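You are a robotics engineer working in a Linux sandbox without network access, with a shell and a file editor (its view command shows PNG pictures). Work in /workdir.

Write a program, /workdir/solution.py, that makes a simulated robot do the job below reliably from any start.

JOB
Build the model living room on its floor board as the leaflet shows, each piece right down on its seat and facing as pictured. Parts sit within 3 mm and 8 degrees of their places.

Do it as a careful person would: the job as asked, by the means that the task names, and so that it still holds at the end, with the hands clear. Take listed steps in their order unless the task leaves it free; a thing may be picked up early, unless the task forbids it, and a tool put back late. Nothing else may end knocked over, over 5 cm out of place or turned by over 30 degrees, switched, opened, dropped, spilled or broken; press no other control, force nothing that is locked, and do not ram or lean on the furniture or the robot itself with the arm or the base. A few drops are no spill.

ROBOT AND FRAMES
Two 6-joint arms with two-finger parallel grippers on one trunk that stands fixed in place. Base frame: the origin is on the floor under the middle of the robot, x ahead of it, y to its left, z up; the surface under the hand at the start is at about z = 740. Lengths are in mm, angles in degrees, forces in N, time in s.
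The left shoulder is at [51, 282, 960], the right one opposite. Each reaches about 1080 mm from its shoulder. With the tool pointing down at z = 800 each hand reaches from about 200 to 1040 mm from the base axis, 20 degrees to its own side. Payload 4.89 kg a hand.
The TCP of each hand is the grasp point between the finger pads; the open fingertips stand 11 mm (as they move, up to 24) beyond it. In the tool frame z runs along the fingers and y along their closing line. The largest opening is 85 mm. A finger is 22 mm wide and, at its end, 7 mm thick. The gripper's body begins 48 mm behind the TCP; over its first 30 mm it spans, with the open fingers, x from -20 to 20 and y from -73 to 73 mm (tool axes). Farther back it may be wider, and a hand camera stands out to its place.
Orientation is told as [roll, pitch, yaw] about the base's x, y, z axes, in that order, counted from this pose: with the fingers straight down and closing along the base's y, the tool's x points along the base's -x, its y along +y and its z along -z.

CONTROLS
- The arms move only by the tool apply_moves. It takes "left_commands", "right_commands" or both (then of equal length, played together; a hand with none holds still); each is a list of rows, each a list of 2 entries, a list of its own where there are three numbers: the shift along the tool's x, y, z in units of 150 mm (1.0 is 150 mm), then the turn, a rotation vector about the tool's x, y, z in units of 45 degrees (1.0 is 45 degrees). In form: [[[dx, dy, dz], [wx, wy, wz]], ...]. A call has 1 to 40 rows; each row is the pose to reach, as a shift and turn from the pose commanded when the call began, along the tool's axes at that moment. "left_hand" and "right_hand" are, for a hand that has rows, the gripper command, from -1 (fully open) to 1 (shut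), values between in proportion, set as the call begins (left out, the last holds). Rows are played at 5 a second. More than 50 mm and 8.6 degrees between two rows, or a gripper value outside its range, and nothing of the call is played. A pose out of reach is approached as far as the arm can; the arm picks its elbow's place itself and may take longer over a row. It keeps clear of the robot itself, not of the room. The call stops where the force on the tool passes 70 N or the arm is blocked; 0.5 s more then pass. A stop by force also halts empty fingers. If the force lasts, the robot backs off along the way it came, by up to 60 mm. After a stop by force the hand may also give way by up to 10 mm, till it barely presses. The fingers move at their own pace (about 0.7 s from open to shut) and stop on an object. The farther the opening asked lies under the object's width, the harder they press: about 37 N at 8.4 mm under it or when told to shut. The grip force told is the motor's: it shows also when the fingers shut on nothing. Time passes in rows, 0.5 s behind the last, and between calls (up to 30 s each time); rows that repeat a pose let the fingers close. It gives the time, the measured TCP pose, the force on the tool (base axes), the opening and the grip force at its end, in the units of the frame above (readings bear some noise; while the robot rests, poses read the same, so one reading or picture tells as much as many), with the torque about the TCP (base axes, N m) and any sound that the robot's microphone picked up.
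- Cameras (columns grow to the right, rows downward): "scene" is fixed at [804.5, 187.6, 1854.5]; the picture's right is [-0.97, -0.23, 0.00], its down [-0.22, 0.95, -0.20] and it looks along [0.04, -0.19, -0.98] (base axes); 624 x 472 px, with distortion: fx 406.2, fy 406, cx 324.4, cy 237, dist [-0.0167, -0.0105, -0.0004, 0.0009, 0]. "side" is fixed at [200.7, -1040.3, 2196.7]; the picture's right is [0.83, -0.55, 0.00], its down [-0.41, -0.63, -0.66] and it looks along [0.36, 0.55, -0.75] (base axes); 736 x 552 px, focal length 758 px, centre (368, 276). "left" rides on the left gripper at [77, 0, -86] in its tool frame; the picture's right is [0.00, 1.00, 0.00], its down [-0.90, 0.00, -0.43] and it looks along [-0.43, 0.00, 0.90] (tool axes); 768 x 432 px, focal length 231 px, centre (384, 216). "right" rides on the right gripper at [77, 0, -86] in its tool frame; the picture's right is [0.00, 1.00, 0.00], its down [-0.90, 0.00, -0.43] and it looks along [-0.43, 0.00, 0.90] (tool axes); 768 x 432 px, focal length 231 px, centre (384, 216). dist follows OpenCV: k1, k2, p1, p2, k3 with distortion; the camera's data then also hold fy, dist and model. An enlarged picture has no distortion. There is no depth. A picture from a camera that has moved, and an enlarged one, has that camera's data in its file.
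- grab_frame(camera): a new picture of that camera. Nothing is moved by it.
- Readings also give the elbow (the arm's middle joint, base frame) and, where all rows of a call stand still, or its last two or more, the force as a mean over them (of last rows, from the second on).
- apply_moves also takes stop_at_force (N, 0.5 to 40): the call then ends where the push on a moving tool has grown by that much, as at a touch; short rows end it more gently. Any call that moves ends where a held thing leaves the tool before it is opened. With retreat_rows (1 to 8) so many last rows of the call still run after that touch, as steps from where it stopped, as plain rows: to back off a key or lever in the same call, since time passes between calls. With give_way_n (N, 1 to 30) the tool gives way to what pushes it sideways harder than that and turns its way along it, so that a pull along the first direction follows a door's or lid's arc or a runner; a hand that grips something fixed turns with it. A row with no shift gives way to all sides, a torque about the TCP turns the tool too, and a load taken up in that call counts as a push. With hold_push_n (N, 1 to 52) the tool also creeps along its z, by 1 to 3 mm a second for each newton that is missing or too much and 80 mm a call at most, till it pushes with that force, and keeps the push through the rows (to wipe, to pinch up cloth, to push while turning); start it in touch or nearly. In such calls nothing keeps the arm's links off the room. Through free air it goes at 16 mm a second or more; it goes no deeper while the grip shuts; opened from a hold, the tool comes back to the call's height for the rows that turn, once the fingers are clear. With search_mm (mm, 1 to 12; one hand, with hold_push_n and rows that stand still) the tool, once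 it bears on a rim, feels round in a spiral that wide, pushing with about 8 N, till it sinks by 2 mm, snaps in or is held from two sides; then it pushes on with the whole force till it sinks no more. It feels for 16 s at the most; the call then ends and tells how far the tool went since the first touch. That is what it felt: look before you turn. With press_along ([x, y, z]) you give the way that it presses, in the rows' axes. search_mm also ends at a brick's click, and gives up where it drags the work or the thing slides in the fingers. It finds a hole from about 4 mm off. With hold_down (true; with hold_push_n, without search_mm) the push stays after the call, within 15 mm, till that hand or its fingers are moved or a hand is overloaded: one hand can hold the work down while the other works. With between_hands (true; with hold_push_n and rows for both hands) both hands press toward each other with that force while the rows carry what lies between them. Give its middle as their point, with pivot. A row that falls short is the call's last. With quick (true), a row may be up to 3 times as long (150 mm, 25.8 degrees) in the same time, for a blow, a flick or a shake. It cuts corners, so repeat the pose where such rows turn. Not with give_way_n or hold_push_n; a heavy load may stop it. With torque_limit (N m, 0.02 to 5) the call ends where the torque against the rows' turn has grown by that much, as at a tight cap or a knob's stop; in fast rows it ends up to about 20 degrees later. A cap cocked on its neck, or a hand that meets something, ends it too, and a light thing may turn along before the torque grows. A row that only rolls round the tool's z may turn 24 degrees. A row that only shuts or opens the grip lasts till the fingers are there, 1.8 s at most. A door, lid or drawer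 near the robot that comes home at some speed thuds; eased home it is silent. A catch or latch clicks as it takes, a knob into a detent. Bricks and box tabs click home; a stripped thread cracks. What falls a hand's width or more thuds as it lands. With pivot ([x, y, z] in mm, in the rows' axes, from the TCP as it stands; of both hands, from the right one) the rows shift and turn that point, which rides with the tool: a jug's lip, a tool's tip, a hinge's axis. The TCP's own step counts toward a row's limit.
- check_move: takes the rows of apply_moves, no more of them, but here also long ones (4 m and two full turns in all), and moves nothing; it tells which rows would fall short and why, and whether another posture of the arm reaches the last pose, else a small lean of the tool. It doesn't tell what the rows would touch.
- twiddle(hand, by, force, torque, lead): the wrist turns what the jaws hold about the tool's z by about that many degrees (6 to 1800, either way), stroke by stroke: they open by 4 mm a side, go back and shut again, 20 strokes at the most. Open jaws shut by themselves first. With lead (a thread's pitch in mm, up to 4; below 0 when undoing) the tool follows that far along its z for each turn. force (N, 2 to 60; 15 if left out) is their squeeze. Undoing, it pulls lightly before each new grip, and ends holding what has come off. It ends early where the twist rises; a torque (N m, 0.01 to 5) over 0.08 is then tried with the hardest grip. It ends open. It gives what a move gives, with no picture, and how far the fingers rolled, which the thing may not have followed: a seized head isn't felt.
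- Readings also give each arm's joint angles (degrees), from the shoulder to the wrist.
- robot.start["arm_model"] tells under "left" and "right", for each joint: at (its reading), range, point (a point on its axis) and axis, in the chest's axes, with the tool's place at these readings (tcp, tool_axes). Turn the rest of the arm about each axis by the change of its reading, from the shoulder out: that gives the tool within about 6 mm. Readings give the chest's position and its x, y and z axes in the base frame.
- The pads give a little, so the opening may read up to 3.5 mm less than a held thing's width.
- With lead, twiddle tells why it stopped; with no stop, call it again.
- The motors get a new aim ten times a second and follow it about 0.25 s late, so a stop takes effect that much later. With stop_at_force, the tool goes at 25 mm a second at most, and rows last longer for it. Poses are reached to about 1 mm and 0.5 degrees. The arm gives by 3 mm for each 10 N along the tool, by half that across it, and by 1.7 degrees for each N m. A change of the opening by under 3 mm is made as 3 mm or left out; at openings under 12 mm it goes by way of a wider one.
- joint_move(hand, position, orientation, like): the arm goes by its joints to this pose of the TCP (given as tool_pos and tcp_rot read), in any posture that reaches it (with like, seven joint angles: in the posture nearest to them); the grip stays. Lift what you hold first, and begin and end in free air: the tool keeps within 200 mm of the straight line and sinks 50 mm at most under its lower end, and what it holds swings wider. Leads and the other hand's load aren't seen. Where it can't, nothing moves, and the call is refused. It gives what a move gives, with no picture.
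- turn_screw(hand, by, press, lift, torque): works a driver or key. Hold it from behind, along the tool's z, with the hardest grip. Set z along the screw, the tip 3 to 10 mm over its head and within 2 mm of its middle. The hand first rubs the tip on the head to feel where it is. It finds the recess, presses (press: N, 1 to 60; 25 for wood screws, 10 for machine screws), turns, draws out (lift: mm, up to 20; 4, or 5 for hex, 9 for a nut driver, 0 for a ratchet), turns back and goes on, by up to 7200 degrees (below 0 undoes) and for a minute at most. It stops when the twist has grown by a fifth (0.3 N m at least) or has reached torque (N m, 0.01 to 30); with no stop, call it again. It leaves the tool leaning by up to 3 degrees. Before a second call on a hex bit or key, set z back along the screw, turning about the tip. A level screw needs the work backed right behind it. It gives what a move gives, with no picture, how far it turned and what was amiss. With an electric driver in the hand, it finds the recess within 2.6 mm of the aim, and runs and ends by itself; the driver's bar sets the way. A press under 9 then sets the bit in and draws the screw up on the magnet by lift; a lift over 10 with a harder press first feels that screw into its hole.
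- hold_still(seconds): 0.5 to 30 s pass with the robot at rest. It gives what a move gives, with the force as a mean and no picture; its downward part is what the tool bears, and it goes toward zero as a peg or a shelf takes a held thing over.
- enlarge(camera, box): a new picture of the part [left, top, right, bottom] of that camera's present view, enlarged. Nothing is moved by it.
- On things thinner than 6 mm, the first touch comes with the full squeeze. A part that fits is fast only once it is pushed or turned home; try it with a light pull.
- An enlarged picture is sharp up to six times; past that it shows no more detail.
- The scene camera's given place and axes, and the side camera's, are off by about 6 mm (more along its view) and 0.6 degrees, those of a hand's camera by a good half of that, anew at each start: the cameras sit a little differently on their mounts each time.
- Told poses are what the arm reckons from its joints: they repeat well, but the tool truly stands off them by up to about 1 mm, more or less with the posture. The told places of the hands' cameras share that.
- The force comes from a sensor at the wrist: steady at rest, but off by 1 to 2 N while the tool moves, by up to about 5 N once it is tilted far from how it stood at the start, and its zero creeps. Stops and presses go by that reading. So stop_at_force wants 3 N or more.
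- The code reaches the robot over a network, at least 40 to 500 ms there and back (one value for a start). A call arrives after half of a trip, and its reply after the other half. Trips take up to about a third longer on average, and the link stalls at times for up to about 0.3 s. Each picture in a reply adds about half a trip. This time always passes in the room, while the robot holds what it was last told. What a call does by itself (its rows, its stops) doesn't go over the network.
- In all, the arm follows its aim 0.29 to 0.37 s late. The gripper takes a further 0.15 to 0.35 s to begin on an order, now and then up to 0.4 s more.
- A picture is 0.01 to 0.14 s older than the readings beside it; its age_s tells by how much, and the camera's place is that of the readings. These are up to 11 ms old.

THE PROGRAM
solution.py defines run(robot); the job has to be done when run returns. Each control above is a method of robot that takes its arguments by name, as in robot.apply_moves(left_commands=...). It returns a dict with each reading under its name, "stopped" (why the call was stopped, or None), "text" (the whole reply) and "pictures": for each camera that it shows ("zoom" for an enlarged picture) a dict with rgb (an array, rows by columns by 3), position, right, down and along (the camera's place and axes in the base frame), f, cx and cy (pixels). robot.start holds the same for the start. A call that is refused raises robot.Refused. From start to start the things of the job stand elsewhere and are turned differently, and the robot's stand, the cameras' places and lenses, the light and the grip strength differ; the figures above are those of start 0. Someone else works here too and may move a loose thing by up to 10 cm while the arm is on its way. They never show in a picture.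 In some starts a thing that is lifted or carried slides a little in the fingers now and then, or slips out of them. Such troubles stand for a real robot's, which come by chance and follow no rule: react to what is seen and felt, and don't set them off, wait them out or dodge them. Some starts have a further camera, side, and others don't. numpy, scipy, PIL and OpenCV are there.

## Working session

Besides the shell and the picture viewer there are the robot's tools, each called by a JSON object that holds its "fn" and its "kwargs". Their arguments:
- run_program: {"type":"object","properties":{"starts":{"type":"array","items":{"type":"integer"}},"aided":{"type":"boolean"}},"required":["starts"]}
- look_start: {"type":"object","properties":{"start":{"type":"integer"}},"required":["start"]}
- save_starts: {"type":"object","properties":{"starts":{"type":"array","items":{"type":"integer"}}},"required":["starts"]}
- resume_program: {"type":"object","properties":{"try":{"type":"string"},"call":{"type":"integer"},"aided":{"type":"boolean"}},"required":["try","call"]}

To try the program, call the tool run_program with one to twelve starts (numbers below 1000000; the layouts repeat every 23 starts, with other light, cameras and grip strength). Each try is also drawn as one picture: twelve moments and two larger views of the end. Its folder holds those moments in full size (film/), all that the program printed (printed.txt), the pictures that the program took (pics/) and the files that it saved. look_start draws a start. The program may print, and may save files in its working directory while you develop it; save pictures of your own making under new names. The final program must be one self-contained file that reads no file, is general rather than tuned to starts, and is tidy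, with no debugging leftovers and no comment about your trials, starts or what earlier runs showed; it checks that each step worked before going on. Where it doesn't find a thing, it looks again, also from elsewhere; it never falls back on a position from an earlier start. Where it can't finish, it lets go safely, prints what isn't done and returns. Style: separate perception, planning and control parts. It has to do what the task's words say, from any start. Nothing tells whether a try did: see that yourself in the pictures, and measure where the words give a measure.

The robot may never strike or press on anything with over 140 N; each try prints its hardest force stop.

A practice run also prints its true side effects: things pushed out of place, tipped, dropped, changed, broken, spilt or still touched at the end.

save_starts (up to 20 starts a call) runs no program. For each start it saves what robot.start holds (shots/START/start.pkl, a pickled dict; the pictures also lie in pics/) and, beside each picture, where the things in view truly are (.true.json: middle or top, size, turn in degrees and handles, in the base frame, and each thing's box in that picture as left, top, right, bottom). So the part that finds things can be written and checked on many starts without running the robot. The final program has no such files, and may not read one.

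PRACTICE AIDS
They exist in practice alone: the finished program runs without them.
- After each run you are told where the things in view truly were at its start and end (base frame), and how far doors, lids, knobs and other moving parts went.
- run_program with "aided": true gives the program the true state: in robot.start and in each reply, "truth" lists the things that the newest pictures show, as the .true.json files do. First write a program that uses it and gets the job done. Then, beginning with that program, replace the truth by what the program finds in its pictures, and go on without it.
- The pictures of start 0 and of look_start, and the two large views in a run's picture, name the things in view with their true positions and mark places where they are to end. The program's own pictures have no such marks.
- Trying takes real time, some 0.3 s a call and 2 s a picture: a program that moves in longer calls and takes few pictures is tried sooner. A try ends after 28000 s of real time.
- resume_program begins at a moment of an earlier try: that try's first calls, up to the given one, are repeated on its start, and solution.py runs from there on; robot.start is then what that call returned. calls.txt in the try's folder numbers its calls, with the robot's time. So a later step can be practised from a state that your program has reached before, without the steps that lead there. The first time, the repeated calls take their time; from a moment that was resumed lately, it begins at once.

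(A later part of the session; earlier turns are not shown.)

```bash
cd /workdir && cat src/p4a_view.py
```

```text
# ======================================================================================
# Perception: pictures
# ======================================================================================

# Rows: brightness (played down, as it follows the shading), red-green and yellow-blue.
OPPONENT = np.array([[0.17, 0.17, 0.17], [1.0, -1.0, 0.0], [0.5, 0.5, -1.0]], np.float32)


def told_pose(picture):
    """The camera's pose as given with a picture."""
    axes = np.stack([picture["right"], picture["down"], picture["along"]], axis=1)
    left, _, right = np.linalg.svd(axes)
    return pose(picture["position"], left @ right)


def sample(image, pixels):
    """The image's values at pixel positions, interpolated."""
    count = pixels.size // 2
    at = np.zeros((count // 256 + 1, 256, 2), np.float32)
    at.reshape(-1, 2)[:count] = pixels.reshape(-1, 2) - 0.5
    values = cv2.remap(image, at, None, cv2.INTER_LINEAR, borderMode=cv2.BORDER_REPLICATE)
    return values.reshape(at.size // 2, -1)[:count].reshape(pixels.shape[:-1] + image.shape[2:])


def lens_matrix(picture):
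    return np.array([[picture["f"], 0, picture["cx"] - 0.5],
                     [0, picture.get("fy", picture["f"]), picture["cy"] - 0.5], [0, 0, 1]])


def mosaic(whole, tiles, scale):
    """One large picture without distortion from a whole view and enlarged parts of it."""
    out = {key: scale * whole[key] for key in ("f", "cx", "cy")}
    size = tuple(int(scale * n) for n in whole["rgb"].shape[1::-1])
    maps = cv2.initUndistortRectifyMap(lens_matrix(whole), np.array(whole.get("dist", [0.0] * 5)),
                                       None, lens_matrix(out), size, cv2.CV_32FC1)
    ground = cv2.remap(np.float32(whole["rgb"]), *maps, cv2.INTER_CUBIC).clip(0)
    total, weights = 1e-3 * ground, np.full(ground.shape[:2], 1e-3, np.float32)
    for tile in tiles:
        warp = (lens_matrix(out) @ np.linalg.inv(lens_matrix(tile)))[:2]
        fades = [np.clip(np.minimum(np.arange(n), np.arange(n)[::-1]) / 20, 0, 1)
                 for n in tile["rgb"].shape[:2]]
        weight = cv2.warpAffine(np.float32(np.outer(*fades)), warp, size)
        rgb = cv2.warpAffine(np.float32(tile["rgb"]), warp, size)
        gain = np.median((ground[weight > 0.9] + 1) / (rgb[weight > 0.9] + 1), axis=0)
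        total += rgb * gain * weight[..., None]
        weights += weight
    return dict(out, rgb=total / weights[..., None])


def hidden_by(bodies, eye, points):
    """Which points lie behind any of the (solids, pose) bodies."""
    hidden = np.zeros(len(points), bool)
    rays = unit(points - eye)
    for solids, frame in bodies:
        back = inverse(frame)
        middles = apply(frame, [solid.middle for solid in solids]) - eye
        nearest = np.sum(middles ** 2, axis=1) - (rays @ middles.T).max(axis=0, initial=0) ** 2
        for solid, miss in zip(solids, nearest):
            if miss < (solid.radius + 2) ** 2:
                hidden |= solid.hides(apply(back, eye), apply(back, points), grown=0.8)
    return hidden


class View:
    """A picture with its camera's pose and the parts of the robot that block the sight."""

    def __init__(self, picture, camera, screens=()):
        self.rgb = np.asarray(picture["rgb"], np.float32)
        self.focal, self.centre = picture["f"], np.array([picture["cx"], picture["cy"]])
        self.size = np.array(self.rgb.shape[1::-1])
        self.camera, self.screens = camera, list(screens)
        self._smooth, self._slopes, self._likeness = {}, {}, {}

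    @property
    def eye(self):
        return self.camera[:3, 3]

    def moved_to(self, camera):
        """The same picture, as if taken from another pose and with nothing in the way."""
        return View(dict(rgb=self.rgb, f=self.focal, cx=self.centre[0], cy=self.centre[1]), camera)

    def balance(self, table_points):
        """Scales the colours so that the table, seen at most of these points, is grey 100."""
        if len(table_points) < 60:
            return
        pixels = self.project(table_points)
        colours = np.log(sample(cv2.blur(self.rgb, (5, 5)), pixels) + 1)
        light = colours.mean(axis=1)
        tints = colours - light[:, None]
        plain = np.abs(tints).max(axis=1) <= max(0.13, np.percentile(np.abs(tints).max(axis=1), 30))
        cast = np.median(tints[plain], axis=0)
        bare = 1 / (1 + (np.linalg.norm(tints - cast, axis=1) / 0.03) ** 4)
        low, high = pixels.min(axis=0), pixels.max(axis=0) + 1

        def terms(at):
            u, v = np.moveaxis(np.clip(2 * (at - low) / (high - low) - 1, -1, 1), -1, 0)
            return np.stack([u ** 0, u, v, u * u, u * v, v * v], axis=-1)

        rows, level = terms(pixels), np.median(light[plain])
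        shape = np.zeros(6)
        for scale in (0.4, 0.2, 0.1, 0.1):
            weighted = rows.T * bare / (1 + ((light - level - rows @ shape) / scale) ** 2) ** 2
            shape = np.linalg.solve(weighted @ rows + np.eye(6), weighted @ (light - level))
        grid = np.dstack(np.meshgrid(*[(np.arange(32) + 0.5) * n / 32 for n in self.size]))
        gain = 100 * np.exp(-(level + np.clip(terms(grid) @ shape, -0.5, 0.4))[..., None] - cast)
        self.rgb = self.rgb * cv2.resize(gain.astype(np.float32), tuple(self.size))
        self._smooth, self._slopes, self._likeness = {}, {}, {}

    def project(self, points, offsets=None):
        """The points' pixels; with offsets, one row of them for each offset."""
        local = np.moveaxis((points - self.eye) @ self.camera[:3, :3], -1, 0)
        if offsets is not None:
            local = np.float32(local[:, None]) + np.float32(offsets @ self.camera[:3, :3]).T[..., None]
        scale = float(self.focal) / np.maximum(local[2], 1.0)
        return np.stack([local[k] * scale + float(self.centre[k]) for k in (0, 1)], axis=-1)

    def pixel_size(self, points):
        return np.maximum((points - self.eye) @ self.camera[:3, 2], 1.0) / self.focal

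    def rays(self, pixels):
        """Directions in the camera's own axes, one unit long along its view."""
        return np.c_[(pixels - self.centre) / self.focal, np.ones(len(pixels))]

    def contains(self, points, border=3):
        pixels = self.project(points)
        return ((pixels > border) & (pixels < self.size - border)).all(axis=-1)

    def sees(self, points, others=()):
        """Which points are in the picture and not behind the robot or the other bodies."""
        return self.contains(points) & ~hidden_by([*self.screens, *others], self.eye, points)

    def smooth(self, blur):
        if blur not in self._smooth:
            self._smooth[blur] = cv2.GaussianBlur(self.rgb @ OPPONENT.T, (0, 0), blur)
        return self._smooth[blur]

    def slopes(self, blur):
        """Edge directions as doubled angles, with a length near 1 at any distinct edge."""
        if blur not in self._slopes:
            uu = vv = uv = 0
            for mixture in OPPONENT:
                image = cv2.GaussianBlur(np.log(self.rgb + 25) @ mixture, (0, 0), blur)
                du, dv = (cv2.Sobel(image, cv2.CV_32F, *order, scale=blur / 8)
                          for order in ((1, 0), (0, 1)))
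                uu, vv, uv = uu + du * du, vv + dv * dv, uv + du * dv
            width = 2 * int(np.ceil(2 * blur)) + 1
            peak = cv2.dilate(uu + vv, np.ones((width, width), np.uint8))
            scale = np.sqrt((uu + vv + 1e-4) * (peak + 1e-4))
            self._slopes[blur] = np.dstack([uu - vv, 2 * uv]) / scale[..., None]
        return self._slopes[blur]

    def likeness(self, paint):
        """How much each pixel looks like a paint, from 0 to 1."""
        if paint not in self._likeness:
            bright, red, yellow = cv2.split(self.smooth(1.0))
            bright = bright / OPPONENT[0].sum() + 8
            self._likeness[paint] = PAINTS[paint].likeness(bright, red / bright, yellow / bright)
        return self._likeness[paint]


# ======================================================================================
# Perception: fitting a part's model to pictures
# ======================================================================================

Fit = namedtuple("Fit", "pose support seen")


def outline(part, frame, view, spacing, others=()):
    """Points on the part's visible contours and creases and their directions, in its frame."""
    points, directions = part.outline(apply(inverse(frame), view.eye), spacing)
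    seen = view.sees(apply(frame, points), others)
    return points[seen], directions[seen]


def picture_normals(view, points, directions):
    pixels = view.project(points)
    run = unit(view.project(points + 0.5 * directions) - pixels)
    return pixels, np.stack([-run[..., 1], run[..., 0]], axis=-1)


def nearest_edges(view, pixels, normals, reach, stretch):
    """How many pixels along each normal the likeliest edge lies, and how distinct it is.

    An edge has to run on evenly for a stretch to each side, which tells it from speckles.
    """
    stride = max(0.5, reach / 12)
    steps = np.arange(-np.ceil(reach / stride) - 2, np.ceil(reach / stride) + 3) * stride
    lines = pixels[:, None] + steps[:, None] * normals[:, None]
    sideways = (normals[:, ::-1] * [1, -1])[:, None]
    profiles = sample(view.smooth(0.8 if stride < 1 else 1.5),
                      lines + np.linspace(-stretch, stretch, 5)[:, None, None, None] * sideways)
    changes = (profiles[:, :, 2:] - profiles[:, :, :-2]) / (2 * stride)
    change = changes.mean(axis=0)
    slope = np.linalg.norm(change, axis=2)
    even = np.clip(3 * np.vecdot(changes, change).min(axis=0) / (slope ** 2 + 1e-6), 0.02, 1)[:, 1:-1]
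    before, middle, after = slope[:, :-2], slope[:, 1:-1], slope[:, 2:]
    steps = steps[2:-2]
    peaks = middle * ((middle >= before) & (middle > after))
    best = (np.arange(len(pixels)), (peaks * even * np.exp(-1.5 * (steps / reach) ** 2)).argmax(1))
    bend = np.maximum(2 * middle[best] - before[best] - after[best], 1e-6)
    offsets = steps[best[1]] + stride * np.clip((after[best] - before[best]) / (2 * bend), -1, 1)
    return offsets, even[best] * peaks[best] ** 2 / (peaks[best] ** 2 + 1.2 ** 2)


def edge_equations(view, points, directions, pivot, reach):
    """Per point: how a small motion about the pivot moves it across its edge, the way (mm) to
    the edge in the picture, that edge's distinctness, and the size of a pixel there."""
    pixels, normals = picture_normals(view, points, directions)
    size = view.pixel_size(points)
    offsets, distinct = nearest_edges(view, pixels, normals, max(2.5, reach / np.median(size)),
                                      np.clip(1.5 / np.median(size), 3, 6))
    depthwise = -np.vecdot(normals, view.rays(pixels)[:, :2])
    across = np.c_[normals, depthwise] @ view.camera[:3, :3].T
    rows = np.c_[across, np.radians(np.cross(points - pivot, across))]
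    return rows, offsets * size, distinct, size


def fit_part(part, start, views, spread, axes=np.eye(3), reach=3.0, others=(), pivot=None):
    """Moves the model till its edges lie on the pictures' edges.

    spread tells how far the pose may be off along and about the given axes. In the result,
    support is the share of the outline that lies on edges and seen is the outline's length.
    """
    basis = np.kron(np.eye(2), axes) * spread
    hinge = part.middle if pivot is None else apply(inverse(start), pivot)
    pivot, state, frame = apply(start, hinge), np.zeros(6), start
    spacing = np.clip(part.radius / 30, 0.8, 2.5)
    for stage in (reach, reach / 2, min(reach / 3, 0.8)):
        outlines = [(view, *outline(part, frame, view, spacing, others)) for view in views]
        outlines = [entry for entry in outlines if len(entry[1]) >= 10]
        if not outlines:
            return Fit(frame, 0.0, 0.0)
        for _ in range(3):
            equations = [edge_equations(view, apply(frame, points), directions @ frame[:3, :3].T,
                                        apply(frame, hinge), stage)
                         for view, points, directions in outlines]
            rows, offsets, distinct, size = (np.concatenate(e) for e in zip(*equations))
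            rows, noise = rows @ basis, 0.1 + 0.4 * size
            step = np.zeros(6)
            for scale in (stage, stage / 2, stage / 4):
                misfit = (offsets - rows @ step) / np.maximum(noise, scale)
                weight = distinct / (1 + misfit ** 2) ** 2 * spacing / (12 * noise ** 2)
                step = np.linalg.solve((rows.T * weight) @ rows + np.eye(6),
                                       (rows.T * weight) @ offsets - state)
            state += step
            frame = motion(basis @ state, pivot) @ start
    on_edge = (np.abs(offsets - rows @ step) < 0.3 + 0.7 * size) & (distinct > 0.25)
    return Fit(frame, on_edge.mean(), spacing * len(on_edge))


def refit(part, guess, view, spread, **options):
    """Fits a part that is expected at the guess: a fit farther off has to be clearly better."""
    near, far = (fit_part(part, guess, [view], spread, reach=reach, **options) for reach in (1.3, 3.5))
    return far if far.support > near.support + 0.08 else near



# ======================================================================================
# Perception: looking for a part
# ======================================================================================

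Sighting = namedtuple("Sighting", "pose quality share")
POSSIBLE, LIKELY, SURE = 0.25, 0.55, 0.64


def thinned(count, *arrays):
    keep = np.linspace(0, len(arrays[0]) - 1, min(count, len(arrays[0]))).astype(int)
    return [array[keep] for array in arrays]


def facing_skin(part, eye):
    """Points on the part's surface that face the eye, and their paints."""
    facing = np.vecdot(unit(eye - part.skin), part.skin_normals) > 0.2
    facing[facing] = part.shows(eye, part.skin[facing])
    return part.skin[facing], part.skin_paints[facing]


@functools.cache
def aspect(part, direction):
    """A few outline and surface points of the part as it shows from a rough direction."""
    eye = part.middle + 700 * unit(direction)
    return (*thinned(80, *part.outline(eye, part.radius / 16)), *thinned(36, *facing_skin(part, eye)))


def colour_match(view, pixels, paints):
    return sum(sample(view.likeness(paint), pixels[..., paints == paint, :]).sum(axis=-1)
               for paint in set(paints)) / max(len(paints), 1)


def resemblance(part, frame, offsets, view, play, screened=False):
    """For each offset of the pose, how well edges (within some play) and colours match."""
    eye = apply(inverse(frame), view.eye)
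    points, directions, skin, paints = aspect(part, tuple(np.round(7 * unit(eye - part.middle))))
    points, skin = apply(frame, points), apply(frame, skin)
    u, v = picture_normals(view, points, directions @ frame[:3, :3].T)[1].T
    wanted = np.c_[u * u - v * v, 2 * u * v]
    if screened:
        wanted *= view.sees(points)[:, None]
    blur = 2.0 ** np.clip(np.round(np.log2(play / view.pixel_size(frame[:3, 3]))), 0, 3)
    slopes = sample(view.slopes(blur), view.project(points, offsets))
    edges = np.einsum("npk,pk->np", slopes, np.float32(wanted)).clip(0).mean(axis=1)
    return edges * (0.15 + colour_match(view, view.project(skin, offsets), paints))


def lattice(radius, step, axes=(X, Y)):
    steps = np.arange(-(radius // step), radius // step + 1) * step
    return np.array(list(itertools.product(steps, repeat=len(axes)))) @ np.array(axes)


def best_nearby(part, frames, offsets, view, play, screened=False):
    """The best of the poses, each tried at all offsets, with its score."""
    scores = np.array([resemblance(part, frame, offsets, view, play, screened) for frame in frames])
    frame, offset = np.unravel_index(scores.argmax(), scores.shape)
    return pose(offsets[offset]) @ frames[frame], scores.max()


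def judge(part, fit, view, others=(), lenience=0.0):
    """How well edges and colours bear a fit out, and how much of the part is in sight.

    lenience, from 0 to 1, is how far wrong colours are put down to shade or glare.
    """
    skin, paints = facing_skin(part, apply(inverse(fit.pose), view.eye))
    skin = apply(fit.pose, skin)
    seen = view.sees(skin, others)
    colour = colour_match(view, view.project(skin[seen]), paints[seen])
    quality = fit.support * (lenience + (1 - lenience) * colour)
    return Sighting(fit.pose, quality, seen.sum() / max(len(seen), 1))


def settle(part, guess, view, others=(), reach=4.0, lenience=0.0):
    """Fits a part that is at rest; one that is thought to lie level stays so."""
    flat = part.lies_level(guess)
    height, lean = (0.3, 0.05) if flat else (1, 1.5)
    spread = (reach, reach, height, lean, lean, 0.05 if part.spins(guess) else 6)
    fit = fit_part(part, guess, [view], spread, reach=reach, others=others)
    sighting = judge(part, fit, view, others, lenience)
    return sighting._replace(pose=level(guess, fit.pose)) if flat else sighting


def rough_places(part, rest, view, ground, others):
    """The likeliest poses, best first, of a part that rests in one way on the ground points."""
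    core = apply(rest, part.core)
    rest, cores = shift(*-core[:2]) @ rest, ground + core[2] * Z
    pixels = view.project(cores, np.array([0 * X, X, -X, Y, -Y]) * part.size.min() / 4)
    like = sample(np.max([view.likeness(paint) for paint in part.paints], axis=0), pixels)
    like = np.mean(like > 0.6, axis=0) > 0.5
    like[like] = view.sees(cores[like], others)
    spots = ground[like]
    patches = np.floor(spots[:, :2] / 120) @ [1000, 1]
    sweep = 1 if part.spins(rest) else 360 / part.turns if upright(rest) else 360
    headings = np.arange(0, sweep, np.clip(330 / part.radius, 2, 12))
    turned, found = np.array([turn(Z, angle) @ rest for angle in headings]), []
    for patch_number in np.unique(patches):
        cells = spots[patches == patch_number]
        if len(cells) > part.radius / 12:
            centre, play = cells.mean(axis=0), max(2, part.radius / 40)
            found.append(best_nearby(part, pose(centre) @ turned, cells - centre, view, play))
    return sorted(found, key=lambda place: -place[1])


def inside_of(bodies, points, depth):
    """Which points lie deeper than that in any of the (solids, pose) bodies."""
    inside = np.zeros(len(points), bool)
    for solids, frame in bodies:
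        local = apply(inverse(frame), points)
        for solid in solids:
            near = np.linalg.norm(local - solid.middle, axis=1) < solid.radius
            inside[near] |= solid.distance(local[near]) < -depth
    return inside


def clashes(part, frame, others):
    """Whether the part, in this pose, would reach into another body."""
    return inside_of(others, apply(frame, part.skin - 1.5 * part.skin_normals), 1).mean() > 0.04


def search(part, rests, view, ground, others=()):
    """The sightings, best first, of a part that rests somewhere on the ground points."""
    places = [place for rest in rests for place in rough_places(part, rest, view, ground, others)]
    places.sort(key=lambda place: -place[1])
    sightings = []
    for frame, score in places[:4 + len(rests)]:
        if score > 0.6 * places[0][1]:
            middle, step = apply(frame, part.middle), np.clip(100 / part.radius, 1, 4)
            frames = [turn(Z, k * step, middle) @ frame for k in range(-3, 4)]
            frame = best_nearby(part, frames, lattice(6 + part.radius / 20, 1.5), view, 1.2)[0]
            sightings.append(settle(part, frame, view, others))
    return sorted((sighting for sighting in sightings if sighting.quality > POSSIBLE
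                   and sighting.share > 0.4 and not clashes(part, sighting.pose, others)),
                  key=lambda sighting: -sighting.quality * sighting.share ** 0.3)


def front_match(part, frame, view, others=()):
    """How well the picture correlates with the marks on the front; None: they aren't in sight."""
    def detail(image):
        fine, coarse = (cv2.GaussianBlur(image * seen, (0, 0), blur)[seen]
                        / cv2.GaussianBlur(np.float32(seen), (0, 0), blur)[seen]
                        for blur in (1.2, min(2 * part.front[0].radius / step, 9)))
        return fine - coarse

    def correlation(depth):
        pixels = view.project(points + depth * frame[:3, 1])
        light = np.tanh(detail(np.log(sample(view.smooth(0.8)[..., 0], pixels) + 8)) / 0.1)
        return np.mean(marks * light) / np.sqrt(np.mean(marks ** 2) * (np.mean(light ** 2) + 0.01))

    if not (part.front and part.front[0].faces(apply(inverse(frame), view.eye))):
        return None
    body, step = part.solids[0], part.radius / 70
    grid = body.middle + lattice(part.radius, step, (X, Z))
    grid = grid.reshape(round(len(grid) ** 0.5), -1, 3)
    pattern = np.zeros(grid.shape[:2], np.float32)
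    for mark in part.front:
        pattern[mark.distance(grid + Y * (mark.middle - body.middle)) < 0] = mark.contrast
    points, seen = apply(frame, grid + Y * part.front[0].middle), body.distance(grid) < -4
    seen[seen] = view.sees(points[seen], others)
    if seen[pattern != 0].mean() < 0.4:
        return None
    marks = detail(pattern)
    return max(map(correlation, (-1, 0, 1)))


def socket_match(part, frame, view, others=()):
    """How sharply, from 0 to 1, the light changes at both ends of the socket; None: out of sight."""
    if not (part.socket and part.socket.faces(apply(inverse(frame), view.eye))):
        return None
    (width, across), (length, along) = sorted(
        zip(np.ptp(part.socket.corners, axis=0), (X, Y)), key=lambda side: side[0])
    end = (length / 2 * along + lattice(2.75, 0.25, [along]))[:, None] + lattice(width / 3, 0.25, [across])
    points = apply(frame, np.stack([end, -end]))
    if view.sees(points.reshape(-1, 3), others).mean() < 0.8:
        return None
    light = np.log(sample(view.smooth(0.8)[..., 0], view.project(points)) + 8).mean(axis=2)
    steps = np.abs(light[:, 6:] - light[:, :-6]).max(axis=1).prod()
    return steps / (steps + 0.12 ** 2)


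def right_way_round(part, frame, views, others=()):
    """Of a pose's twins, the one that the part's marks, or else its creases, bear out best, and
    whether that settles where its front is."""
    def by_marks(twin):
        matches = [(match(part, twin, view, others), plain)
                   for match, plain in ((front_match, 0.2), (socket_match, 0.3)) for view in views]
        return (sum(m - plain for m, plain in matches if m is not None) + 0.22 * upright(twin)
                + 0.02 * twin[:3, 2] @ frame[:3, 2])

    def by_creases(twin):
        fit = fit_part(part, twin, views, (2, 2, 1, 2, 2, 4), others=others)
        return 0.4 * np.log(max((fit.support - 0.45) * fit.seen, 1)) + 0.05 * (twin is twins[0])

    twins = [frame] + [frame @ twin for twin in part.twins[1:]]
    if len(twins) == 1:
        return frame, True
    scores = [(by_marks if part.marks else by_creases)(twin) for twin in twins]
    return twins[np.argmax(scores)], np.diff(np.sort(scores))[-1] > 0.08 or part.turns != 1


def find_near(part, guess, view, others=(), radii=(9, 24), lenience=0.7):
    """The sighting of a resting part that is thought to be close to a pose."""
    middle, step = apply(guess, part.middle), np.clip(100 / part.radius, 1, 4)
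    best = settle(part, guess, view, others, 2.5, lenience)
    for radius in radii:
        angles = np.arange(-(radius // 3), radius // 3 + 1) * step
        if part.turns > 2 and upright(guess):
            angles = np.arange(-180, 180, 15) / part.turns
        frames = [guess] if part.spins(guess) else [turn(Z, a, middle) @ guess for a in angles]
        nearby = best_nearby(part, frames, lattice(radius, 1.5), view, 1.2)[0]
        best = max(best, settle(part, nearby, view, others, 2.5, lenience),
                   key=lambda sighting: sighting.quality)
        if best.quality > 0.8:
            break
    return best


def coloured_places(part, points, views, others):
    """Those of the points where, by its colours in all views, the part's core may be."""
    points = points[~inside_of(others, points, 0)]
    offsets = np.vstack([0 * X, np.eye(3), -np.eye(3)]) * part.size.min() / 4
    kindred = [(solids, frame) for solids, frame in others if solids[0].paint in part.paints]
    like, seen = 1, 0
    for view in views:
        paints = np.max([view.likeness(paint) for paint in part.paints], axis=0)
        paints = sample(paints, view.project(points, offsets)).mean(axis=0)
        paints[hidden_by(kindred, view.eye, 2 * points - view.eye)] *= 0.5
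        shown = view.sees(points, others)
        like, seen = like * np.where(shown, paints, 0.5), seen + shown
    like *= seen > 1
    return points[np.argsort(-like)[:np.clip(np.sum(like > 0.4 * like.max()), 30, 400)]]


def find_tumbled(part, guess, points, views, others=()):
    """The sighting, in views from several sides, of a part that lies anyhow at one of the points."""
    def placed(frame, offsets, play):
        scores = np.prod([0.03 + resemblance(part, frame, offsets, view, play) for view in views], 0)
        return scores.max(), pose(offsets[scores.argmax()]) @ frame

    def improved(frame, step):
        angle, middle = np.degrees(1.5 * step / part.radius), apply(frame, part.middle)
        return max((placed(motion(np.r_[0, 0, 0, angle * axis], middle) @ frame,
                           lattice(step, step, np.eye(3)), step)
                    for axis in (0 * X, X, Y, Z, -X, -Y, -Z)), key=lambda found: found[0])

    def best_of(found, count):
        return [frame for _, frame in sorted(found, key=lambda found: -found[0])[:count]]

    places = coloured_places(part, points, views, others)
    centre, step = places.mean(axis=0), max(part.radius / 14, 3)
    turns = [pose(axes=axes) for axes in Rotation.random(2400 // (part.turns or 8), 0).as_matrix()]
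    turns += [turn(Z, angle) @ rest for rest in [guess, *part.rests()] for angle in range(0, 360, 8)]
    found = [placed(pose(centre, frame[:3, :3]) @ pose(-part.core), places - centre, step)
             for frame in turns]
    for count, share in ((60, 1), (50, 1), (40, 1), (24, 0.5), (16, 0.5), (12, 0.25)):
        found = [improved(frame, share * step) for frame in best_of(found, count)]
    sightings = []
    for frame in [guess, *best_of(found, 8)]:
        fit = fit_part(part, frame, views, (3, 3, 3, 5, 5, 5), others=others)
        _, quality, share = zip(*(judge(part, fit, view, others, 0.5) for view in views))
        fair = max(share) > 0.4 and not clashes(part, fit.pose, others)
        sightings.append(Sighting(fit.pose, fair * np.mean(quality), np.mean(share)))
    best = max(sightings, key=lambda sighting: sighting.quality * sighting.share ** 0.3)
    return best._replace(pose=right_way_round(part, best.pose, views, others)[0])


def find_held(part, guess, pinch, view, others=()):
    """The fit of a part that is held at the pinch frame and may have slid between the pads."""
    def fit_from(start):
        return refit(part, start, view, (1.2, 0.5, 1.2, 1.2, 2, 1.5), axes=pinch[:3, :3],
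                     others=others, pivot=pinch[:3, 3])

    fit = fit_from(guess)
    if fit.support < 0.8:
        step = np.clip(150 / part.radius, 1, 4)
        frames = [turn(pinch[:3, 1], k * step, pinch[:3, 3]) @ guess for k in range(-12, 13)]
        offsets = lattice(18, 2, (pinch[:3, 0], pinch[:3, 2]))
        slid = fit_from(best_nearby(part, frames, offsets, view, 1.5, screened=True)[0])
        fit = max(fit, fit_from(fit.pose), key=lambda other: other.support)
        qualities = [judge(part, other, view, others, 0.3).quality for other in (fit, slid)]
        if (slid.support > fit.support + 0.08 and qualities[1] > qualities[0]
                and slid.seen > 0.5 * fit.seen):
            fit = slid
    return fit
```

```bash
cd /workdir && cat src/p4b_room.py src/p7_job.py
```

```text
# ======================================================================================
# Perception: the room and the cameras
# ======================================================================================

TABLE_AHEAD = np.array([800.0, 0.0, 740.0])
TABLE_AROUND_BOARD = np.array([400.0, 580.0])
TABLE = block(*2 * TABLE_AROUND_BOARD, (-100, -3))


class Piece:
    """One thing in the room: its pose (None: not known) and the seat that it has been put on."""

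    def __init__(self, part):
        self.part, self.pose, self.seat = part, None, None
        self.last_pose, self.searches, self.attempts, self.failed_grasps = None, 0, 0, []

    def lose(self):
        if self.pose is not None:
            self.last_pose, self.pose, self.seat, self.searches = self.pose, None, None, 0

    @property
    def middle(self):
        return apply(self.pose, self.part.middle)

    @property
    def corners(self):
        return apply(self.pose, self.part.hull.corners)


class Room:
    """What is known of the table, the board, the leaflet and the pieces."""

    def __init__(self):
        self.board, self.leaflet = Piece(BOARD), Piece(LEAFLET)
        self.pieces = [Piece(seat.part) for step in STEPS for seat in step]
        self.centre = TABLE_AHEAD

    @property
    def table(self):
        return self.centre[2]

    def things(self, but=None):
        return [thing for thing in (self.board, self.leaflet, *self.pieces)
                if thing.pose is not None and thing is not but]

    def without(self, pieces):
        """The room as it would be with these pieces gone."""
        room = copy.copy(self)
        room.pieces = [piece for piece in self.pieces if piece not in pieces]
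        return room

    def blinds(self, but=None):
        """The bodies that may hide a thing, lowered a little so as not to hide what is on them."""
        table = [([TABLE], pose(self.centre))] if self.board in self.things(but) else []
        return table + [(thing.part.solids, shift(z=-1.5) @ thing.pose) for thing in self.things(but)]

    def over_board(self, points, margin=0.0):
        local = apply(inverse(self.board.pose), points)[..., :2]
        return (np.abs(local) < BOARD.size[:2] / 2 + margin).all(axis=-1)

    def ground(self, step, margin=0.0):
        """Points all over the board's floor and the table, up to a margin from its edges."""
        points = lattice(TABLE_AROUND_BOARD.max(), step)
        points = points[(np.abs(points[:, :2]) <= TABLE_AROUND_BOARD - margin).all(axis=1)]
        points += self.centre
        if self.board.pose is not None:
            points[self.over_board(points), 2] += BOARD_HEIGHT
        return points

    def sunk(self, part, frame):
        """The pose, raised or lowered till the part touches the table or the board."""
        floor = self.table + BOARD_HEIGHT * self.over_board(apply(frame, part.middle))
        return shift(z=floor - apply(frame, part.hull.corners)[:, 2].min()) @ frame

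    def space_around(self, part, frame):
        """Points, from the table up, where a part may lie that is thought to be near this pose."""
        radius, step = 65 + part.radius / 2, max(4, part.radius / 12)
        offsets = lattice(radius, step, np.eye(3))
        offsets = offsets[(np.hypot(*offsets.T[:2]) < radius) & (np.abs(offsets[:, 2]) < 62)]
        return apply(frame, part.core) * [1, 1, 0] + (self.table + 65) * Z + offsets

    def laid_level(self, part, frame):
        """The pose flat on the table or the board, if the part is all but in it; else the frame."""
        middle, normals = apply(frame, part.middle), part.hull.planes[:, :3] @ frame[:3, :3].T
        flat = self.sunk(part, swing(normals[normals[:, 2].argmin()], -Z, middle) @ frame)
        return flat if np.abs(apply(flat - frame, part.hull.corners)).max() < 2.5 else frame

    def bare_table(self, view):
        points = self.ground(18)
        points = points[points[:, 2] < self.table + 1]
        return points[view.sees(points, self.blinds())]

    def loose(self):
        return [piece for piece in self.pieces if piece.pose is not None and piece.seat is None]

    def lost(self):
        """The pieces whose places aren't known, the large ones first."""
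        return sorted((piece for piece in self.pieces if piece.pose is None),
                      key=lambda piece: -piece.part.radius)

    def on_seat(self, seat):
        return next((piece for piece in self.pieces if piece.seat is seat), None)

    def seat_pose(self, seat):
        return next(thing.pose for thing in self.things() if thing.part is seat.on) @ seat.pose


def nearest_like(part, target, frame):
    """Of the poses that are as good as the target, the one that is turned most like the frame."""
    local = target[:3, :3].T @ frame[:3, :3]
    angle = heading((local[0, 0] + local[1, 1], local[1, 0] - local[0, 1]))
    if part.turns:
        angle = np.round(angle * part.turns / 360) * 360 / part.turns
    return target @ turn(Z, angle)


def find_board(room, view):
    """The board's rough pose, or None, in a view whose camera may be off along its sight."""
    for height in (0, 12, -12, 24, -24):
        for sighting in search(BOARD, [np.eye(4)], view, room.ground(8) + height * Z):
            return shift(z=-height) @ sighting.pose
    return None


def fit_board(room, view, radius):
    """The board's pose as it shows in a view whose camera may be off by some radius."""
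    frames = [turn(Z, angle, room.board.middle) @ room.board.pose for angle in (-1.5, 0, 1.5)]
    offsets = np.vstack([lattice(radius, 3) + k * radius / 3 * Z for k in range(-2, 3)])
    frame = best_nearby(BOARD, frames, offsets, view, 3.0, screened=True)[0]
    for reach in (7.0, 2.5):
        fit = fit_part(BOARD, frame, [view], (6, 6, 6, 0.5, 0.5, 1), reach=reach,
                       others=room.blinds(room.board))
        frame = fit.pose
    return fit


def by_its_rim(view, image, sheet, size, frame, radius):
    """The pose, within a radius of the frame, in which a rectangle's margin stands out best in
    the image from all round it; sheet is the rectangle's pose in that frame."""
    def rim(grown):
        corners = np.array([X + Y, Y - X, -X - Y, X - Y, X + Y]) * (np.r_[size, 0] / 2 + grown)
        return np.vstack([np.linspace(a, b, 18)[1:-1] for a, b in itertools.pairwise(corners)])

    def contrast(turned, offsets):
        inside, outside = (sample(image, view.project(apply(turned @ sheet, rim(grown)), offsets))
                           for grown in (-4, 5))
        return np.tanh((inside - outside) / 0.4).mean(axis=1)

    for offsets, angles in ((lattice(radius, 4), range(-20, 21, 2)), (lattice(8, 1), (-1, 0, 1))):
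        scores = np.array([contrast(frame @ turn(Z, angle), offsets) for angle in angles])
        angle, offset = np.unravel_index(scores.argmax(), scores.shape)
        frame = pose(offsets[offset]) @ frame @ turn(Z, angles[angle])
    return frame


def find_leaflet(room, view):
    """The pose of the leaflet, which stands somewhere behind the board."""
    light, sheet = np.log(view.smooth(1.5)[..., 0] + 1), LEAFLET_PLANE @ shift(z=155) @ turn(X, 90)
    behind = room.board.pose @ shift(220) @ turn(Z, -90)
    return by_its_rim(view, light, sheet, (424, 304), behind, 180)


def board_in_place(room, view):
    return fit_part(BOARD, room.board.pose, [view], (0.7, 0.7, 0.7, 0.01, 0.01, 0.01), reach=2.5,
                    others=room.blinds(room.board))


def board_correction(room, view):
    """The small shift that takes things from where a hand's view shows them to where they are."""
    fit = board_in_place(room, view)
    trusted = fit.support > 0.5 and fit.seen > 150
    return room.board.pose @ inverse(fit.pose) if trusted else np.eye(4)


def follow_board(room, view, radius):
    """Tells whether the view shows that the board has been moved; follows it within a radius."""
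    board, fit = room.board, board_in_place(room, view)
    if fit.support > 0.85 or fit.seen < 300:
        return False
    wood = np.maximum(view.likeness("oak"), view.likeness("rug"))
    guess = by_its_rim(view, wood, shift(z=BOARD_HEIGHT), BOARD.size[:2], board.pose, radius)
    riders, sightings = [piece for piece in room.pieces if piece.seat is not None], []
    for frame in (board.pose, guess):
        drift = shift(z=-1.5) @ frame @ inverse(board.pose)
        others = [(piece.part.solids, drift @ piece.pose) for piece in riders]
        sightings.append(find_near(BOARD, frame, view, others, [9], lenience=1))
    found = max(sightings, key=lambda sighting: sighting.quality)
    moved = (found.quality > max(fit.support + 0.1, SURE)
             and np.abs(apply(found.pose - board.pose, BOARD.hull.corners)).max() > 2)
    if moved:
        for thing in (*riders, board):
            thing.pose = found.pose @ inverse(board.pose) @ thing.pose
    return moved or fit.support < 0.45


class Eyes:
    """Takes pictures and makes views of them, with the errors of the cameras taken out."""

    def __init__(self, robot, room):
        self.robot, self.room = robot, room
        self.lenses = robot.start["pictures"]
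        self.mount_error = {camera: np.eye(4) for camera in self.lenses}
        self.arm_error = {hand: np.zeros(3) for hand in HANDS}

    def enlarged(self, camera, box):
        return self.robot.enlarge(camera=camera, box=[float(n) for n in box])["pictures"]["zoom"]

    def overview(self, camera):
        """A sharp view of the whole table from a fixed camera."""
        whole = self.robot.grab_frame(camera=camera)["pictures"][camera]
        place = told_pose(whole) @ self.mount_error[camera]
        rough = View(whole, place)
        pixels = rough.project(self.room.ground(40) + 40 * Z).clip(0, rough.size)
        low, high, size = pixels.min(axis=0), pixels.max(axis=0), rough.size / 2.7
        counts = np.ceil((high - low - 0.06 * size) / (0.94 * size)).astype(int).clip(1)
        corners = [np.linspace(low[k], high[k] - size[k], counts[k]).clip(0, rough.size[k] - size[k])
                   for k in (0, 1)]
        tiles = [self.enlarged(camera, np.r_[at, at + size]) for at in itertools.product(*corners)]
        view = View(mosaic(whole, tiles, 2.5), place)
        view.balance(self.room.bare_table(view))
        return view

    def align(self, camera, view):
        """Corrects a fixed camera's pose by how the board shows in its view; gives that view."""
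        fit = fit_board(self.room, view, 30)
        if fit.support > 0.5:
            true = self.room.board.pose @ inverse(fit.pose) @ view.camera
            self.mount_error[camera] = self.mount_error[camera] @ inverse(view.camera) @ true
            view.camera = true
        return view

    def from_hand(self, arm, picture):
        told = pose(self.arm_error[arm.hand]) @ told_pose(picture)
        arm.stands_at(told @ inverse(CAMERA_MOUNT))
        return View(picture, told @ self.mount_error[arm.hand],
                    [(hand_solids(round(arm.gap)), arm.tool)])

    def middling(self, arm):
        """The middle of a hand camera's view, with the fingertips in it."""
        size = np.array(self.lenses[arm.hand]["rgb"].shape[1::-1])
        return self.from_hand(arm, self.enlarged(arm.hand, np.r_[0.18 * size, 0.82 * size]))

    def wide(self, arm):
        view = self.from_hand(arm, self.robot.grab_frame(camera=arm.hand)["pictures"][arm.hand])
        view.balance(self.room.bare_table(view))
        return view

    def close(self, arm, wide, points, margin):
        """The part of a hand camera's wide view that shows the points and a margin, enlarged."""
        pixels = wide.project(points, margin * np.vstack([np.eye(3), -np.eye(3)]))
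        pixels = pixels.reshape(-1, 2).clip(0, wide.size)
        low, high = pixels.min(axis=0), pixels.max(axis=0)
        half = wide.size * np.clip(((high - low) / wide.size).max(), 0.25, 1) / 2
        if half[0] > 0.4 * wide.size[0]:
            return wide
        middle = np.clip((low + high) / 2, half, wide.size - half)
        view = self.from_hand(arm, self.enlarged(arm.hand, np.r_[middle - half, middle + half]))
        grid = (lattice(0.45, 0.05)[:, :2] + 0.5) * view.size
        in_wide = (grid - view.centre) * wide.focal / view.focal + wide.centre
        view.rgb *= np.median((sample(wide.rgb, in_wide) + 1) / (sample(view.rgb, grid) + 1), axis=0)
        return view

    def calibrate(self, shots):
        """Finds the errors of the hands' cameras, and the board, from (hand, view, board fit)s."""
        corners = lattice(100, 100) + BOARD_HEIGHT * Z
        start, hands = self.room.board.pose, list(HANDS)
        pinned = {}

        def unpack(values):
            return ({hand: motion(values[6 * k:6 * k + 6]) for k, hand in enumerate(hands)},
                    {hand: HANDS[hand] * values[12:15] / 2 for hand in hands},
                    start @ pose(values[15:18]) @ turn(Z, values[18]))

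        def misfit(values):
            mounts, arms, board = unpack(values)
            rows = [values[:15] * np.r_[np.tile([0.1, 0.1, 0.05, 1, 1, 1], 2), [0.2] * 3]]
            for hand, view, fit in shots:
                camera = pose(arms[hand]) @ view.camera @ mounts[hand]
                rows.append(apply(camera @ inverse(view.camera) @ fit.pose - board, corners).ravel())
            rows += [6 * apply(CAMERA_MOUNT @ mounts[hand], tcp) for hand, tcp in pinned.items()]
            return np.concatenate(rows)

        values = least_squares(misfit, np.zeros(19), loss="soft_l1").x
        for hand, error in unpack(values)[0].items():
            mount = CAMERA_MOUNT @ error
            views = [view.moved_to(mount) for owner, view, _ in shots if owner == hand]
            pads = max((fit_part(OPEN_PADS, shift(z=z), views, (2, 2, 3, 0.02, 0.02, 0.02), reach=2)
                        for z in (0, -2.5, 2.5, -5, 5)), key=lambda fit: fit.support)
            if pads.support > 0.55:
                pinned[hand] = apply(inverse(mount), pads.pose[:3, 3])
        mounts, self.arm_error, self.room.board.pose = unpack(least_squares(misfit, values).x)
        self.mount_error.update(mounts)


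def recheck(room, view, pieces):
    """Corrects the loose pieces by a view; those it should show and doesn't are lost or unseated."""
    for piece in pieces:
        if piece.pose is None or not view.contains(piece.corners).all():
            continue
        others = room.blinds(piece)
        sighting = settle(piece.part, piece.pose, view, others, lenience=0.3)
        if sighting.share < 0.7:
            continue
        if piece.seat is not None:
            piece.seat = piece.seat if sighting.quality > 0.75 * LIKELY else None
            continue
        if sighting.quality < LIKELY:
            sighting = find_near(piece.part, piece.pose, view, others, [9], 0.3)
        if sighting.quality < POSSIBLE:
            piece.lose()
        elif sighting.quality > LIKELY:
            piece.pose = sighting.pose




# ======================================================================================
# The job
# ======================================================================================

ATTEMPTS, MOVES_PER_ATTEMPT = 6, 5


def clear_away(worker, piece, neighbours=0):
    """Puts a piece somewhere else on the table, if need be after some that hem it in."""
    for left in range(neighbours, -1, -1):
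        if piece is None or piece.pose is None:
            break
        worker.inspect(piece, piece.pose, *worker.look_at(piece, piece.pose))
        move = clearing_move(piece, worker.room)
        if move:
            arm = worker.use(move.hand)
            worker.pick_up(arm, piece, move)
            return worker.set_down(arm, move)
        if left:
            clear_away(worker, in_the_way(piece, worker.room))
    raise Setback("there is no room to grip it")


def piece_for(seat, room):
    """Of the loose pieces that fit a seat, the one that is nearest and has given least trouble."""
    pieces = [piece for piece in room.loose() if piece.part is seat.part]
    if not pieces:
        raise Setback("it isn't to be seen")
    return min(pieces, key=lambda piece: distance(piece.pose, room.seat_pose(seat))
               * 4 ** (piece.attempts // 2))


def attempt(worker, seat, wary):
    """Tries to bring a piece onto a seat, by way of the table if it needs another grip."""
    room, place, piece = worker.room, worker.room.seat_pose(seat), piece_for(seat, worker.room)
    piece.attempts += 1
    for count in range(MOVES_PER_ATTEMPT):
        views, lost = worker.look_at(piece, piece.pose), room.lost()
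        if worker.check_seated(piece, seat, *views):
            return
        front_known = worker.inspect(piece, piece.pose, *views) or count > 1
        if wary and room.lost() != lost:
            raise Setback("something near it has been moved")
        if front_known and upright(piece.pose):
            move, to_seat = plan(piece, place, room)
        else:
            move, to_seat = clearing_move(piece, room), False
        haul = None if move else righting_haul(piece, room)
        if haul:
            (worker.drag if len(haul.holds) == 1 else worker.lift_by_the_ends)(piece, haul)
        elif move is None and to_seat:
            clear_away(worker, in_the_way(piece, room, place), neighbours=2)
        elif move is None:
            return clear_away(worker, piece, neighbours=2)
        else:
            arm = worker.use(move.hand)
            worker.pick_up(arm, piece, move)
            if not to_seat:
                worker.set_down(arm, move)
            elif worker.mount(arm, move, seat):
                return
        if piece.pose is None:
            raise Setback("it has been moved")


def regroup(worker, setbacks):
    """After a setback: frees the hands and looks where everything is now."""
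    for _ in range(3):
        try:
            worker.recover()
            return worker.survey()
        except setbacks as setback:
            print(f"While clearing the hands: {setback}")


def is_open(room, seat):
    """Whether a seat is free and what carries it is in place."""
    carriers = [BOARD] + [piece.part for piece in room.pieces if piece.seat is not None]
    return room.on_seat(seat) is None and seat.on in carriers


def build(worker, setbacks):
    """Fills the earliest open seat; one that gives trouble waits for the others of its step."""
    seats = [(number, seat) for number, step in enumerate(STEPS) for seat in step]
    tries = [0] * len(seats)
    while waiting := [(number, tries[k] >= ATTEMPTS / 2, k) for k, (number, seat) in enumerate(seats)
                      if tries[k] < ATTEMPTS and is_open(worker.room, seat)]:
        _, troublesome, k = min(waiting)
        tries[k] += 1
        try:
            attempt(worker, seats[k][1], wary=not troublesome)
        except setbacks as setback:
            print(f"{seats[k][1].part.name}: {setback}")
            regroup(worker, setbacks)


def run(robot):
    worker, setbacks = Worker(robot), (Setback, robot.Refused, ValueError)
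    try:
        worker.get_bearings()
        for _ in range(2):
            build(worker, setbacks)
            regroup(worker, setbacks)
            if all(piece.seat is not None for piece in worker.room.pieces):
                break
    except setbacks as setback:
        print(f"Giving up: {setback}")
    with contextlib.suppress(*setbacks):
        worker.free_hands()
    missing = [piece.part.name for piece in worker.room.pieces if piece.seat is None]
    print(f"Not in place: {', '.join(missing)}." if missing else "The model is built.")
```

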